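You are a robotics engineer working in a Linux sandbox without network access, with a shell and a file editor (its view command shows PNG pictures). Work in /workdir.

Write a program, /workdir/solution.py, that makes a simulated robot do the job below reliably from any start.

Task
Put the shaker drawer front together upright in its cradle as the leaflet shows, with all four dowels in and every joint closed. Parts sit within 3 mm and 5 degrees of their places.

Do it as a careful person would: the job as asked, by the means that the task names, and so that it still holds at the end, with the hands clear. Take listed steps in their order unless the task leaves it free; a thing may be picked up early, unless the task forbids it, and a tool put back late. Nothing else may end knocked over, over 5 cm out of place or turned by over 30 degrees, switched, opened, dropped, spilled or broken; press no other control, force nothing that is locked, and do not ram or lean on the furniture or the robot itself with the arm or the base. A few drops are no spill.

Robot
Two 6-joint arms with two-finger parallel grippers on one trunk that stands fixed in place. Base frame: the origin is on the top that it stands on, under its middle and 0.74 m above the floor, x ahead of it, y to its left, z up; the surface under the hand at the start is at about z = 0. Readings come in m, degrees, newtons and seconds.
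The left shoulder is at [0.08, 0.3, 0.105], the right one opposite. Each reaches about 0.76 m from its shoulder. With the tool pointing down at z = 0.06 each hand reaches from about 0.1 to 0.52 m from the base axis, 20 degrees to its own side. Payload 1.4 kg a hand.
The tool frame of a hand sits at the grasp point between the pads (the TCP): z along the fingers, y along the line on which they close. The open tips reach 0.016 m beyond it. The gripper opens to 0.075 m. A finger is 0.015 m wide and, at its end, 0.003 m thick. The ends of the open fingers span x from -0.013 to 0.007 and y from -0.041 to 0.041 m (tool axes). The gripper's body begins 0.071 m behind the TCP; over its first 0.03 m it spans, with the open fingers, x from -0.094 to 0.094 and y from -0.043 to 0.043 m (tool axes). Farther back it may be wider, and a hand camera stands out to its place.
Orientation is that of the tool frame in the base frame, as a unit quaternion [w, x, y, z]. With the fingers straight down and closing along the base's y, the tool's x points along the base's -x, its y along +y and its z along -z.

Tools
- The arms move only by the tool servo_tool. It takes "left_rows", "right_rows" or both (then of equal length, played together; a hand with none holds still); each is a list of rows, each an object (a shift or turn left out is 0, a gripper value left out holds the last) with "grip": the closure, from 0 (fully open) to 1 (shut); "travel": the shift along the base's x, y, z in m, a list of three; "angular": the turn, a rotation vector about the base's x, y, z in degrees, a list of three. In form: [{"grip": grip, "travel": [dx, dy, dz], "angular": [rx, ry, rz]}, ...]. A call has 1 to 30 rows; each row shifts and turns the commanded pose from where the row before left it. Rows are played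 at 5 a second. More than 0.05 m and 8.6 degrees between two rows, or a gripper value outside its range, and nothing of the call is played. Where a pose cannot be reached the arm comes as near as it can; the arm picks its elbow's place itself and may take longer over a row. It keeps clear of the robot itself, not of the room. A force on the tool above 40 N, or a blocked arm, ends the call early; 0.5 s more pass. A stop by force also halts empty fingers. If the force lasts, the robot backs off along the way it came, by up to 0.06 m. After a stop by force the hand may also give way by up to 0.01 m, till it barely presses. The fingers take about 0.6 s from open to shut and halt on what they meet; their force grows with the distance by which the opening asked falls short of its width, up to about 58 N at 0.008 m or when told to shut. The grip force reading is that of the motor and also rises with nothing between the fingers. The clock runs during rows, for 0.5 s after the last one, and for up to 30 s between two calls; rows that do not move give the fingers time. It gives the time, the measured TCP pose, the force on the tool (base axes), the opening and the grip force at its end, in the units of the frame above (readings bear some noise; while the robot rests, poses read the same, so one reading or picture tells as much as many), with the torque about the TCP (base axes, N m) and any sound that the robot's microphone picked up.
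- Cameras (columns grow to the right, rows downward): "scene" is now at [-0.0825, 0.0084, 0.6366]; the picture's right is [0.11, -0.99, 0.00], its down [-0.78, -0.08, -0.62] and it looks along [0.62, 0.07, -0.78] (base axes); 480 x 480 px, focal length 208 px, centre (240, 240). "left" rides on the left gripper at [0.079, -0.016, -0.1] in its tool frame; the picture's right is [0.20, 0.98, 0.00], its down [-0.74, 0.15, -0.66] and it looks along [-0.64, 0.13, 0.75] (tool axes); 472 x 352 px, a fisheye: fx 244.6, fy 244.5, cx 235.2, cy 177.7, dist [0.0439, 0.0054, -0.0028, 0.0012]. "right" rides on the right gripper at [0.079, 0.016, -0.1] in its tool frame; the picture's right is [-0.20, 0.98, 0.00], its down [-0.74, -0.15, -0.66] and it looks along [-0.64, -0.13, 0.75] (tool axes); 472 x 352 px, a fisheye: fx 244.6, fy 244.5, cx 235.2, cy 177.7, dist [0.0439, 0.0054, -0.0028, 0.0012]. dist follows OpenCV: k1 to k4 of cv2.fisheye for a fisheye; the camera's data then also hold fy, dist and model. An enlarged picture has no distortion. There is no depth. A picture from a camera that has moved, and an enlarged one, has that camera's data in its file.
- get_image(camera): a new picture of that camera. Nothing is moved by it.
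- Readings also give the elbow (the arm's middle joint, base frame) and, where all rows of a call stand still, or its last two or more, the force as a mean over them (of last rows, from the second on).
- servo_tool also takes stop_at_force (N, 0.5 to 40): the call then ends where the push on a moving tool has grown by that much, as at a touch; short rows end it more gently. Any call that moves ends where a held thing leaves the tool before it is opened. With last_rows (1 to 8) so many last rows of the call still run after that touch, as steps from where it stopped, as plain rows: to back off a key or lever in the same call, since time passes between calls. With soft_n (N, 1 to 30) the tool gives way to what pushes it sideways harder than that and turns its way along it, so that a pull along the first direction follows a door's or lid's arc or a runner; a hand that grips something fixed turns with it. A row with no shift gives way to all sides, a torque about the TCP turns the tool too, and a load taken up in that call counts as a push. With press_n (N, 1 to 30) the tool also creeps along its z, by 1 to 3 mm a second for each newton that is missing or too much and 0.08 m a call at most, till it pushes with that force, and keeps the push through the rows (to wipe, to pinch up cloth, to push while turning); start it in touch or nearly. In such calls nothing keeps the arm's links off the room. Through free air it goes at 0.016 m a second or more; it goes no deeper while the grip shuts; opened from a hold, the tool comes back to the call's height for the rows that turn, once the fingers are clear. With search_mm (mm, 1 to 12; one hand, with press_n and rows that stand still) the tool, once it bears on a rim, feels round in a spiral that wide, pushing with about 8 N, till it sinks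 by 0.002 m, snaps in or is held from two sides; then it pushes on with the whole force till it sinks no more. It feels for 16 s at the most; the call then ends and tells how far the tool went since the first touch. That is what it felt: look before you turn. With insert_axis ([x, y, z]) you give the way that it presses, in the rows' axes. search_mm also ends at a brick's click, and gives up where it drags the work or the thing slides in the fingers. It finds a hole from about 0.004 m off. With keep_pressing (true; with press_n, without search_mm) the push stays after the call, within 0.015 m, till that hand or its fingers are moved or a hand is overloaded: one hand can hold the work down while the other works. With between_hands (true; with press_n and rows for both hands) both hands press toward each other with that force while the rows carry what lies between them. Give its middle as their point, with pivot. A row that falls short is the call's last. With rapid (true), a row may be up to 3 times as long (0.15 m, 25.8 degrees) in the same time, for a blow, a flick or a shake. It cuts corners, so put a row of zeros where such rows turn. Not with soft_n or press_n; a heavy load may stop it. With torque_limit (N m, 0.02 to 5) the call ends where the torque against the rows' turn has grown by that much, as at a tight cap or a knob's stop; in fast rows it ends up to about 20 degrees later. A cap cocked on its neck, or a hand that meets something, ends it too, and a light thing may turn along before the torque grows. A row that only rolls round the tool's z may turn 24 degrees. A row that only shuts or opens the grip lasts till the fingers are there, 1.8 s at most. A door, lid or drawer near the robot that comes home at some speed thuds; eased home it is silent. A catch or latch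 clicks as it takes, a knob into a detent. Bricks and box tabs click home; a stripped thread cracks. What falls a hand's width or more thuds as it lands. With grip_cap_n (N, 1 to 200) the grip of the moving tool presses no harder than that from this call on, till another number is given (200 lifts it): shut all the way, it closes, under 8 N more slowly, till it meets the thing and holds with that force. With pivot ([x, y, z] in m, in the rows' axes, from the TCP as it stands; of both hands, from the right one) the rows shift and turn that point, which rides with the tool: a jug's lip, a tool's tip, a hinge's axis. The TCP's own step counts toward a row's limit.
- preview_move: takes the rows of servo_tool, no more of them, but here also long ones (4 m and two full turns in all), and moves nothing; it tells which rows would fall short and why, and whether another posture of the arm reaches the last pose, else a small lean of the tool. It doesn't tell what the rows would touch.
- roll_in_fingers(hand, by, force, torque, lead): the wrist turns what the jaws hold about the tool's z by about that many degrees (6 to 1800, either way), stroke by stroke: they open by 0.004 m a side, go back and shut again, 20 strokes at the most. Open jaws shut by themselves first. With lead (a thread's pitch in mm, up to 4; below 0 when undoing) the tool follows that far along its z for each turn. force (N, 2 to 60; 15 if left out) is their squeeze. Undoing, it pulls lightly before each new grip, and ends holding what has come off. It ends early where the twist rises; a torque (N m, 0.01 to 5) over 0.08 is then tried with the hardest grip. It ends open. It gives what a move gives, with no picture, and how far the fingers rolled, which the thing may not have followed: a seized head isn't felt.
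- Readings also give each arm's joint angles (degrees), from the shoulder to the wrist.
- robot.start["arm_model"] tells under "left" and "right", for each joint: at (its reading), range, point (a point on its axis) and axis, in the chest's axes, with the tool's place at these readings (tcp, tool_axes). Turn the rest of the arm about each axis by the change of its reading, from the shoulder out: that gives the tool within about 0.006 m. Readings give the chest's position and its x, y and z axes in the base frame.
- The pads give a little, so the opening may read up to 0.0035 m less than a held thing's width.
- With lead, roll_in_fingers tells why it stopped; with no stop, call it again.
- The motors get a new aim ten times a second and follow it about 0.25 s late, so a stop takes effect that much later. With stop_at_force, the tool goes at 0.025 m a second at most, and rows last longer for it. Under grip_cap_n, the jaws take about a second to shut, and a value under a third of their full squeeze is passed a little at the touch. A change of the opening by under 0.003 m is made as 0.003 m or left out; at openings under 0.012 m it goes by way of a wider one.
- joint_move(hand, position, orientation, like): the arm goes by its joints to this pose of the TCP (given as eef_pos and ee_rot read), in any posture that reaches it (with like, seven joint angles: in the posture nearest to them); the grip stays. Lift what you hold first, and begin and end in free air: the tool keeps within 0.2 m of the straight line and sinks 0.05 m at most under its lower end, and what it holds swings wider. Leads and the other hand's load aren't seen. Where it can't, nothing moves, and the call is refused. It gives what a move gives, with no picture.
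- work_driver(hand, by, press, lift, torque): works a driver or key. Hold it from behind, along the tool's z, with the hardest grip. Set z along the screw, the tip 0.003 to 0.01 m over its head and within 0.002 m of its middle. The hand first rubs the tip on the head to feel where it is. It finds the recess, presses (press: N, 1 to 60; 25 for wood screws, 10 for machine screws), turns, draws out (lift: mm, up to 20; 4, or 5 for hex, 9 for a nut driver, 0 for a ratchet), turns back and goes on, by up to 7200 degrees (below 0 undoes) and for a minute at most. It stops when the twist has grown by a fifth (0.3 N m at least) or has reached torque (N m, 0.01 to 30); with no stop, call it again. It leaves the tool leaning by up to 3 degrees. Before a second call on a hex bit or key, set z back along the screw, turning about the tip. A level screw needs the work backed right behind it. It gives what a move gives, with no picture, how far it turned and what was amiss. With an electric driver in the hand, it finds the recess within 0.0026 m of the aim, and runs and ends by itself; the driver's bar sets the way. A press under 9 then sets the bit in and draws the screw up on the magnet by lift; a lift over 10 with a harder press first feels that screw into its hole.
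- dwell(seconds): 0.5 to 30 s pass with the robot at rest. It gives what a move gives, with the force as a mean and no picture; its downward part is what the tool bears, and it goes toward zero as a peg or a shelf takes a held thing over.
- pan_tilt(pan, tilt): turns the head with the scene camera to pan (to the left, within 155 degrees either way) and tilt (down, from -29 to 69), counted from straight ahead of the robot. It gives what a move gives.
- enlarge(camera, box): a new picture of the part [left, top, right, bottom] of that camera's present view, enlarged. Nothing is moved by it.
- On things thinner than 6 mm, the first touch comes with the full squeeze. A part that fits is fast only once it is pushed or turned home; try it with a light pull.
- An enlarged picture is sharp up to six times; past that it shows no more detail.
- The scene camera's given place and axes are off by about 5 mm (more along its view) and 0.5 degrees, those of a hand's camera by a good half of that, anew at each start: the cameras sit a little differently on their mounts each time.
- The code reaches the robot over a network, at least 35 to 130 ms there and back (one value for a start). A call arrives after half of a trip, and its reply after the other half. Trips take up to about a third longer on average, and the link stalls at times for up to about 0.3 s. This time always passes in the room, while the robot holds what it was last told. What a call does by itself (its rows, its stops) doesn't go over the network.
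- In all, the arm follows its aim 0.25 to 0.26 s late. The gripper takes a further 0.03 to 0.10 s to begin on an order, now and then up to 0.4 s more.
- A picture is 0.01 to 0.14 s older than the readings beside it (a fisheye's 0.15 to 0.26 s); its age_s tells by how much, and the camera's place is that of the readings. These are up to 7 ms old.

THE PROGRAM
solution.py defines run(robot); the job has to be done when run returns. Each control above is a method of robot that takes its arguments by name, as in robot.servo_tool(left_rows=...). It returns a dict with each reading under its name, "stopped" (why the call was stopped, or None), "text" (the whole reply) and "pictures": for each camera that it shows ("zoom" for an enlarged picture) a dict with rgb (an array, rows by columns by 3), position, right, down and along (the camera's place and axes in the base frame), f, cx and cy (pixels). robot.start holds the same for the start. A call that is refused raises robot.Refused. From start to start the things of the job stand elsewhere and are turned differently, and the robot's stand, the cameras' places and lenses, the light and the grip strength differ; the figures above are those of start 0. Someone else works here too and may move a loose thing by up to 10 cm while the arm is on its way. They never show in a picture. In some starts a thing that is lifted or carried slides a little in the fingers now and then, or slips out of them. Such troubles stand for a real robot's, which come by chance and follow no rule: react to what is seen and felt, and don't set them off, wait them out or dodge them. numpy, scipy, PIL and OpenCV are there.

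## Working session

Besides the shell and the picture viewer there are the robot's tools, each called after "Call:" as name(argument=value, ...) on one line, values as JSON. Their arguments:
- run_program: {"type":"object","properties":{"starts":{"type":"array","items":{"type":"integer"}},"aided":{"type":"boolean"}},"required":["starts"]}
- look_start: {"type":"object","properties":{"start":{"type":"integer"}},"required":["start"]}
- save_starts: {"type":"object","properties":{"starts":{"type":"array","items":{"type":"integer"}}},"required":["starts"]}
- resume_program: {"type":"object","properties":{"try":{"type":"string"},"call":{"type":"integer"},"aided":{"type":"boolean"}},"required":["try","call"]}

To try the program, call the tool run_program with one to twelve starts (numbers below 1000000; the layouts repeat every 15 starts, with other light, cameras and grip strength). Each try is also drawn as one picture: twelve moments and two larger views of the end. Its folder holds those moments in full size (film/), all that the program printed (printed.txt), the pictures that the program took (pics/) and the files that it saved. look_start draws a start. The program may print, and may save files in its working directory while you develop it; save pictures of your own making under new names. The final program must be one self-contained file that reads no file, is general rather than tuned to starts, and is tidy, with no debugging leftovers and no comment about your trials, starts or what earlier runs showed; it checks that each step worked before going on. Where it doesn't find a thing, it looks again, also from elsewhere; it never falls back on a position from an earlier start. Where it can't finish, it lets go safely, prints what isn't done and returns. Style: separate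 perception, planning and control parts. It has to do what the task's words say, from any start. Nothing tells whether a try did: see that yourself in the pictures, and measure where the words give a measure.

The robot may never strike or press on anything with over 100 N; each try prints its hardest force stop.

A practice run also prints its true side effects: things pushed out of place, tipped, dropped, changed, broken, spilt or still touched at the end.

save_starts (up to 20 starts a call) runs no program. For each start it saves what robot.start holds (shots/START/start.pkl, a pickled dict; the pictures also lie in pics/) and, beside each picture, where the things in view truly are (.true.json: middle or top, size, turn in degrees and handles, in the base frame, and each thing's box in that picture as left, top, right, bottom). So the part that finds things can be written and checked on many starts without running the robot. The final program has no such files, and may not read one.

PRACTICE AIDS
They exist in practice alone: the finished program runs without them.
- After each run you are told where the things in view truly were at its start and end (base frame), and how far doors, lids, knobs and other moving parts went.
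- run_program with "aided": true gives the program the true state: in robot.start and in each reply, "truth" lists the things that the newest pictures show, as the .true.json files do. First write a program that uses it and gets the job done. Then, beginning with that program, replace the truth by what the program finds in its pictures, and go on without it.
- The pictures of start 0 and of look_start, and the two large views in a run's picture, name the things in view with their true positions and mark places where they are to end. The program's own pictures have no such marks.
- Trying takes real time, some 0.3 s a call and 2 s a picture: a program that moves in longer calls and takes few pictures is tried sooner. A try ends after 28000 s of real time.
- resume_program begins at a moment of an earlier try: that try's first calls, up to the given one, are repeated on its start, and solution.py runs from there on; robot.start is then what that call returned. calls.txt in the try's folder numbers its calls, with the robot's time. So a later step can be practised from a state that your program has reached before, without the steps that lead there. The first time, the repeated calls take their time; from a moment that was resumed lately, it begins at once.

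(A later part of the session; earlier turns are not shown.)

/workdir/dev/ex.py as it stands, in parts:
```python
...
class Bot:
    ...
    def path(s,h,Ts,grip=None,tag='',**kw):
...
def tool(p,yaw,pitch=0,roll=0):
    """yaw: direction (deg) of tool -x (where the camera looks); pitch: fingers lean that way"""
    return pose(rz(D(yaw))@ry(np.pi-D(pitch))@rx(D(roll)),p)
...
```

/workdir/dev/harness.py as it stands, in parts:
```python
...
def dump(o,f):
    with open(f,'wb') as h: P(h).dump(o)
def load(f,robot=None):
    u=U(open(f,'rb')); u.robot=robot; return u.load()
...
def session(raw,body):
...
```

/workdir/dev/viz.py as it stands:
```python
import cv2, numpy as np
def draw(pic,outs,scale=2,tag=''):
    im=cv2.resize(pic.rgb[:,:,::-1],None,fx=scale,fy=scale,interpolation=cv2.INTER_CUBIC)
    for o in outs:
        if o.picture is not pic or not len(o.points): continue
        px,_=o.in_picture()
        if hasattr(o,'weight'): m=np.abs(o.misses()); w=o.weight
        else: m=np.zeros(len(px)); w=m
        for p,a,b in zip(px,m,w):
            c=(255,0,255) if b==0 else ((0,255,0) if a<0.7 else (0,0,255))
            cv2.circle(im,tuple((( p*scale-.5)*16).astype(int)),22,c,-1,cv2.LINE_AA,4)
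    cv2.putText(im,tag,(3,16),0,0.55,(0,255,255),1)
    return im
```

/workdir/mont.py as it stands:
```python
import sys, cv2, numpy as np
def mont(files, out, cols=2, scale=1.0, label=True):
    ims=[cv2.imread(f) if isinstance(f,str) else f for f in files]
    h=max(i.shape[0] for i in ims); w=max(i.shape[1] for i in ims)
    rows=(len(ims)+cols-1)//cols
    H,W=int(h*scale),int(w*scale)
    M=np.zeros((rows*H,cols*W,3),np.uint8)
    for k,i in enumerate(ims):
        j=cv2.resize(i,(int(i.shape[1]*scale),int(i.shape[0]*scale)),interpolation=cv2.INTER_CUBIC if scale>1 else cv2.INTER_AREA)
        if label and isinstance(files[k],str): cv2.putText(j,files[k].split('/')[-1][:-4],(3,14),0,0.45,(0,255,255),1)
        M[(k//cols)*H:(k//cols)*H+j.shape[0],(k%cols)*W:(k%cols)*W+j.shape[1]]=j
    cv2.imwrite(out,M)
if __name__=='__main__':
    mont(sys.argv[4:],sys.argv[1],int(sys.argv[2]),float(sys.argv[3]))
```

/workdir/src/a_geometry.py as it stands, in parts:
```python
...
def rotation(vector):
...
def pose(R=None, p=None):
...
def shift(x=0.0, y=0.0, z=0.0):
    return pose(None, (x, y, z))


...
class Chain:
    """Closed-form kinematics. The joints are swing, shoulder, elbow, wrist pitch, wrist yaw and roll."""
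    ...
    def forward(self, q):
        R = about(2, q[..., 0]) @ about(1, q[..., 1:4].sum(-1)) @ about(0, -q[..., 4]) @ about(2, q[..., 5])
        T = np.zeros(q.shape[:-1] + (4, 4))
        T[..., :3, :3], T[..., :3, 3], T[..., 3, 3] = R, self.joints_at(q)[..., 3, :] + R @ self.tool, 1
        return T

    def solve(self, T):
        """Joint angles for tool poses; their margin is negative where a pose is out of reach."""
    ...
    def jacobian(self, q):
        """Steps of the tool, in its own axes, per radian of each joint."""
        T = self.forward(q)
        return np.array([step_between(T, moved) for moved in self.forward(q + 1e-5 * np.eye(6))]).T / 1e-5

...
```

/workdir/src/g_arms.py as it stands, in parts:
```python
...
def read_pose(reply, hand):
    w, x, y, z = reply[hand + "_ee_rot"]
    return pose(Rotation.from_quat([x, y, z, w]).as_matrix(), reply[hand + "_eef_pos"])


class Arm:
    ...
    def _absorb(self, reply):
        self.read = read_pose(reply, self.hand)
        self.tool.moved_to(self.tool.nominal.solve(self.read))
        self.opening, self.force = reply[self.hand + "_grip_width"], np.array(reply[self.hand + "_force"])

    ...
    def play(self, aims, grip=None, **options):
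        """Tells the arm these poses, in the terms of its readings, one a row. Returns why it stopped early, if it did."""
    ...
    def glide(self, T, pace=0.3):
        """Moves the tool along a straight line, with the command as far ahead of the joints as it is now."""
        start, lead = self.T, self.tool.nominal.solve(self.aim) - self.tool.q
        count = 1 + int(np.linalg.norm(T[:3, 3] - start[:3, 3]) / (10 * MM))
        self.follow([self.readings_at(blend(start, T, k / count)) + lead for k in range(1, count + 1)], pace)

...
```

View /workdir/view/a.png

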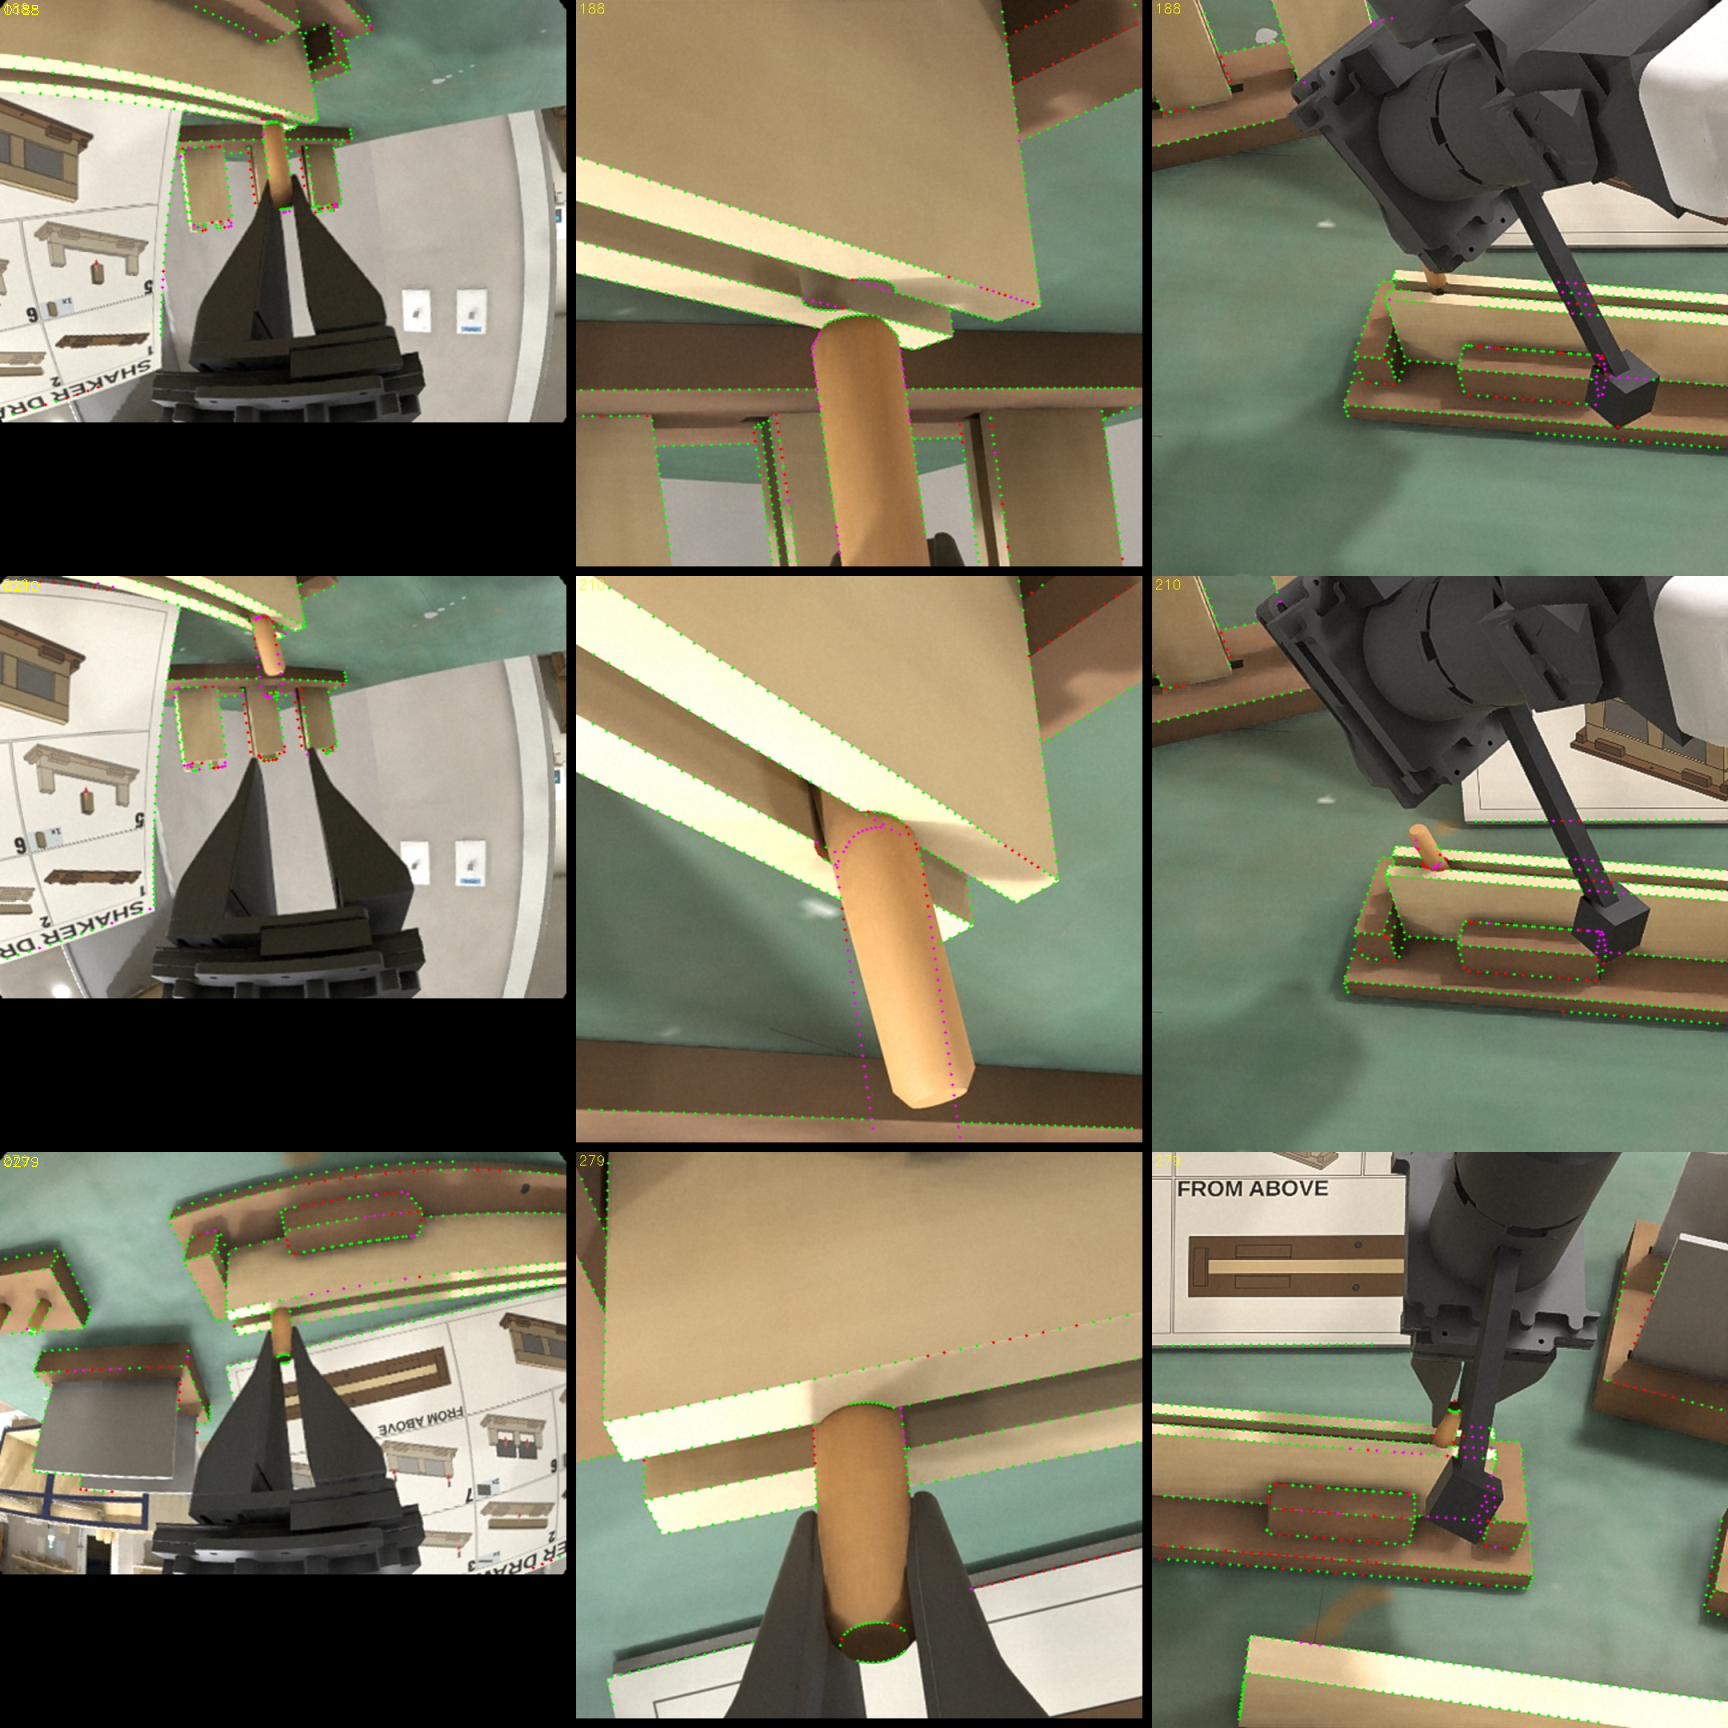

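```bash
cd /workdir/dev; cat > an.py <<'E'
import harness as H, pickle,glob
from i_job import *
np.set_printoptions(precision=2,suppress=True,linewidth=200)
def wrench_tau(c,q,r,h):
    T=c.forward(q); return c.jacobian(q).T@np.r_[T[:3,:3].T@r[h+'_force'],T[:3,:3].T@r[h+'_ft_torque']]
def trace(runs,S):
    st=pickle.load(open(f'/workdir/shots/{S}/start.pkl','rb')); C={h:Chain(st['arm_model'][h],np.array(st['chest position'])) for h in HANDS}
    aim={h:read_pose(st,h) for h in HANDS}; out=[]
    for run in runs:
        for n,name,kw,r in pickle.load(open(glob.glob(f'/workdir/runs/{run:03d}*')[0]+'/log.pkl','rb'))[0]:
            for h in HANDS:
                for row in kw.get(h+'_rows',[]):
                    aim[h]=pose(rotation(np.radians(row['angular']))@aim[h][:3,:3],aim[h][:3,3]+row['travel'])
                if h+'_rows' in kw:
                    T=read_pose(r,h); q=C[h].solve(T); out.append((n,h,q,C[h].solve(aim[h])-q,wrench_tau(C[h],q,r,h),r,kw))
    return out
E
python - <<'E'
from an import *
tr=trace([11,13],0)
for n,h,q,lead,tau,r,kw in tr:
    if 96<n<104 or 194<n<203 or 268<n<277 or 160<n<170: print(n,h[0],'lead',lead/DEG,'tau',tau,r[h+'_force'],r[h+'_joint angles'])
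E
```

```text
97 l lead [ 0.   -0.34 -0.13  0.35  0.81  0.22] tau [ 0.01  0.17 -0.47 -0.5   0.01  0.07] [2.1, -1.5, -0.4] [37.5, 32.3, 0.0, 77.3, 66.5, 81.0, -54.1]
98 l lead [-0.08 -0.45  0.17  0.01  0.91  0.21] tau [-0.14  0.72  0.51  0.1  -0.11 -0.06] [-0.3, -0.3, -1.6] [37.5, 32.3, 0.0, 77.7, 66.0, 81.0, -54.1]
99 l lead [ 0.04 -0.33  0.42 -0.33  0.79  0.17] tau [ 0.33 -0.42 -0.79 -0.58  0.02  0.13] [2.2, -0.5, 0.6] [37.6, 32.3, 0.0, 78.0, 65.7, 81.1, -54.1]
100 l lead [ 0.05 -0.23  0.93 -0.93  0.79  0.17] tau [-0.15 -1.42 -1.76 -0.78 -0.09  0.16] [2.9, -2.4, 3.5] [37.6, 32.3, 0.0, 78.0, 65.7, 81.1, -54.1]
101 l lead [ 0.05  0.01  1.25 -1.35  0.7   0.26] tau [ 0.   -1.37 -1.41 -0.38  0.01  0.06] [2.1, -1.5, 3.8] [37.6, 32.2, 0.0, 78.2, 65.5, 81.1, -54.1]
102 l lead [-0.04 -0.03  0.08 -0.1   0.23 -0.11] tau [-0.15  0.91  1.12  0.5  -0.15 -0.08] [-2.1, 1.1, -2.2] [37.6, 32.2, 0.0, 78.1, 65.6, 81.0, -54.1]
103 l lead [-0.04 -0.03  0.08 -0.1   0.23 -0.11] tau [ 0.18  0.46  1.04  0.69  0.03 -0.07] [-2.3, 2.3, -1.0] [37.6, 32.2, 0.0, 78.1, 65.6, 81.0, -54.1]
161 r lead [-0.02 -0.1  -0.42  0.22  0.07 -0.16] tau [ 0.51 -0.46 -0.62 -0.42  0.15  0.06] [0.1, 1.8, 0.8] [61.0, 43.5, 0.0, 60.3, 21.7, 94.7, -0.2]
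162 r lead [ 0.05 -0.05 -0.45  0.55  0.04  0.02] tau [0.52 0.41 0.55 0.38 0.13 0.08] [-1.5, -0.8, -0.7] [61.0, 43.5, 0.0, 59.4, 22.2, 94.5, -0.4]
163 r lead [-0.02  0.04 -0.51  0.87  0.12  0.13] tau [ 0.45  0.17  0.04 -0.04  0.13  0.04] [-0.4, 0.7, -0.3] [61.1, 43.5, 0.0, 59.4, 22.3, 94.6, -0.4]
164 r lead [-0.13  0.06 -0.76  0.6   0.23  0.08] tau [0.03 1.72 3.13 2.31 0.02 0.04] [-5.3, -9.2, -3.4] [61.2, 43.6, 0.0, 59.6, 22.7, 94.6, -0.3]
165 r lead [-0.14  0.03  0.44 -0.2   0.32  0.13] tau [ 0.27 -1.13 -3.39 -2.84  0.21  0.05] [6.9, 12.6, 2.7] [61.0, 43.6, 0.0, 58.1, 23.5, 94.5, -0.3]
166 r lead [-0.02 -0.08  0.09  0.03  0.14  0.12] tau [0.09 0.39 0.24 0.06 0.01 0.03] [-0.1, 0.2, -0.7] [61.0, 43.7, 0.0, 59.7, 22.4, 94.4, -0.3]
167 r lead [ 0.01 -0.1  -0.29  0.19  0.02  0.07] tau [ 0.1   0.89  0.95  0.55 -0.   -0.  ] [-1.1, -1.5, -1.6] [61.1, 43.7, 0.0, 59.5, 22.6, 94.4, -0.3]
168 r lead [-0.04 -0.12 -0.52  0.57  0.01  0.07] tau [-0.03 -0.22 -0.69 -0.57  0.02  0.02] [1.5, 2.5, 0.5] [61.1, 43.6, 0.0, 59.6, 22.2, 94.5, -0.3]
169 r lead [-0.04 -0.12 -0.52  0.57  0.01  0.07] tau [ 0.1  -0.13 -0.55 -0.48  0.05  0.  ] [1.1, 2.2, 0.3] [61.1, 43.6, 0.0, 59.6, 22.2, 94.5, -0.3]
195 r lead [-0.05  0.97  0.15 -0.09 -0.04 -0.08] tau [-0.62 -2.29 -1.64 -0.6  -0.17 -0.05] [1.1, -0.1, 4.1] [61.1, 43.0, 0.0, 62.3, 19.0, 94.4, -0.3]
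196 r lead [-0.04  1.14  0.37 -0.31 -0.04 -0.18] tau [-0.16 -2.13 -1.77 -0.78 -0.05 -0.02] [1.1, 1.4, 3.9] [61.0, 42.8, 0.0, 62.9, 18.4, 94.4, -0.3]
197 r lead [ 0.08  1.36  0.43 -0.26 -0.18  0.02] tau [-0.04 -2.89 -1.99 -0.71 -0.02 -0.  ] [0.1, 0.0, 5.1] [61.0, 42.7, 0.0, 63.1, 18.0, 94.4, -0.3]
198 r lead [-0.03  1.46  0.58  0.03  0.01 -0.13] tau [ 0.07 -2.31 -1.66 -0.59 -0.    0.03] [0.1, 0.5, 4.2] [61.0, 42.6, 0.0, 63.6, 17.0, 94.4, -0.3]
199 r lead [-0.02  1.57  0.86 -0.08 -0.01 -0.06] tau [ 0.28 -2.77 -1.58 -0.36  0.05  0.01] [-1.2, -1.2, 4.9] [61.0, 42.6, 0.0, 64.0, 16.3, 94.4, -0.3]
200 r lead [-0.07  0.11  0.11 -0.36  0.1  -0.02] tau [ 0.04 -0.03  0.18  0.19  0.02 -0.01] [-0.5, -0.8, 0.1] [61.1, 42.5, 0.0, 63.9, 16.7, 94.4, -0.3]
201 r lead [-0.03  0.13  0.03 -0.28 -0.07  0.04] tau [-0.79  0.27  0.39  0.28 -0.21 -0.07] [0.6, -1.5, -0.4] [61.1, 42.5, 0.0, 63.9, 16.7, 94.4, -0.3]
269 r lead [-0.03 -0.31  0.76 -0.94 -0.37  0.17] tau [ 0.12 -0.   -0.3  -0.23  0.07  0.02] [0.9, 0.9, 0.2] [33.4, 17.2, 0.0, 90.1, 56.4, 101.4, 31.2]
270 r lead [ 0.06  0.27  1.6  -1.94 -0.47  0.12] tau [ 0.31 -2.28 -2.67 -0.88  0.13  0.09] [2.6, 2.6, 6.8] [33.4, 16.8, 0.0, 92.1, 54.2, 101.3, 31.3]
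271 r lead [-0.05  0.82  1.49 -1.94 -0.29  0.07] tau [ 0.23 -2.38 -2.56 -0.71  0.12  0.08] [2.0, 2.0, 7.1] [33.5, 16.3, 0.0, 92.8, 53.5, 101.3, 31.3]
272 r lead [ 0.09  1.33  1.43 -1.99 -0.48  0.1 ] tau [ 0.39 -2.53 -2.09 -0.17  0.16  0.03] [-0.2, 1.1, 7.6] [33.4, 15.9, 0.0, 93.4, 53.0, 101.3, 31.3]
273 r lead [-0.03  1.73  1.57 -2.2  -0.36  0.05] tau [ 0.13 -3.04 -2.61 -0.31  0.05  0.04] [0.5, 0.8, 9.1] [33.4, 15.6, 0.0, 94.0, 52.4, 101.3, 31.3]
274 r lead [-0.06  2.1   1.7  -2.45 -0.33  0.05] tau [-0.01 -3.45 -2.77 -0.16 -0.06  0.01] [0.1, 0.2, 10.4] [33.5, 15.3, 0.0, 94.4, 52.0, 101.3, 31.3]
275 r lead [ 0.18  0.38 -0.27  0.23 -0.28  0.17] tau [-0.07 -0.7  -1.41 -0.77 -0.08  0.08] [2.9, 1.7, 2.2] [33.4, 15.0, 0.0, 94.6, 51.8, 101.2, 31.2]
276 r lead [ 0.14  0.32 -0.21  0.16 -0.17  0.13] tau [-0.   -0.56 -0.8  -0.34 -0.02  0.09] [1.1, 0.9, 1.7] [33.4, 15.0, 0.0, 94.6, 51.8, 101.3, 31.2]
```

```bash
cd /workdir && cp solution.py dev/sol_main.py && cat > solution.py <<'E'
import sys; sys.path[:0]=['/workdir/dev','/workdir/src']
import harness as H, pickle
from i_job import *
def body(job,fresh,cfg):
    arm=job.arms[1]; c=arm.tool.nominal; out=[]
    arm.glide(shift(z=.02)@arm.T); q0=c.solve(arm.aim); A=arm.aim
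    def rec(tag):
        r=arm.robot.last; out.append((tag,(c.solve(arm.aim)-q0)/DEG,(arm.tool.q-q0)/DEG,(arm.read[:3,3]-A[:3,3])/MM,arm.force,r['right_ft_torque'],r['right_joint angles']))
    def dwell(tag): arm._absorb(arm.robot.dwell(seconds=.5)); rec(tag)
    try:
        for j in (2,1,3,0):
            for s in [1]*6+[-1]*12+[1]*6:
                q=c.solve(arm.aim); q[j]+=s*.2*DEG; arm.play([c.forward(q)]); rec(f'j{j}'); dwell('  d')
        for rows in (2,10,30):
            for d in (-3,-3,3,3,-3,-3,3,3):
                arm.play([shift(z=d*MM*(k+1)/rows)@arm.aim for k in range(rows)]); rec(f'z{d} {rows}'); dwell('  d')
    finally: pickle.dump(out,open('out.pkl','wb'))
def run(robot): H.session(robot,body)
E
echo '{"upto":3,"resume":"/workdir/runs/013_start0/state_188.pkl"}' > dev/cfg.json
```

```text
(no output)
```

Call:
resume_program(try="013_start0", call=188)

```text
start 0: the program ran to its end; ended at 563 s after 241 calls; force stops 0; side effects: front dowel3 is still touched; picture: runs/014_start0/film.png
truly, at the start (base frame, m): grooved rail middle [0.222, 0.306, 0.025], turned -99.0 degrees; grooved rail middle [0.249, -0.206, 0.025], turned -94.0 degrees; middle muntin middle [0.548, 0.423, 0.064], turned -66.0 degrees; end stile middle [0.513, 0.501, 0.064], turned -66.0 degrees; inset panel middle [0.461, -0.28, 0.06], turned -105.0 degrees; wooden dowel middle [0.359, -0.264, 0.025], turned -17.0 degrees; wooden dowel middle [0.335, -0.341, 0.025], turned -17.0 degrees; end stile middle [0.582, 0.345, 0.064], turned 114.0 degrees; inset panel middle [0.542, -0.301, 0.06], turned -105.0 degrees; wooden dowel middle [0.347, -0.303, 0.025], turned -17.0 degrees; wooden dowel middle [0.323, -0.379, 0.025], turned -17.0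 degrees; dowel holder middle [0.341, -0.322, 0.01], turned -107.0 degrees; panel holder middle [0.501, -0.291, 0.013], turned -105.0 degrees; stile holder middle [0.548, 0.423, 0.01], turned -66.0 degrees; leaflet middle [0.575, 0.041, 0.133], turned -84.0 degrees
truly, at the end (base frame, m): grooved rail middle [0.38, 0.061, 0.037], turned 90.0 degrees; grooved rail middle [0.249, -0.206, 0.025], turned -94.0 degrees; middle muntin middle [0.548, 0.423, 0.064], turned -66.0 degrees; end stile middle [0.513, 0.501, 0.064], turned -66.0 degrees; inset panel middle [0.461, -0.28, 0.06], turned -105.0 degrees; end stile middle [0.582, 0.345, 0.064], turned 114.0 degrees; inset panel middle [0.542, -0.301, 0.06], turned -105.0 degrees; wooden dowel middle [0.378, 0.225, 0.108], turned 45.0 degrees; leaflet middle [0.575, 0.041, 0.133], turned -84.0 degrees; stile holder middle [0.548, 0.423, 0.01], turned -66.0 degrees
@429 end
420 s real
```

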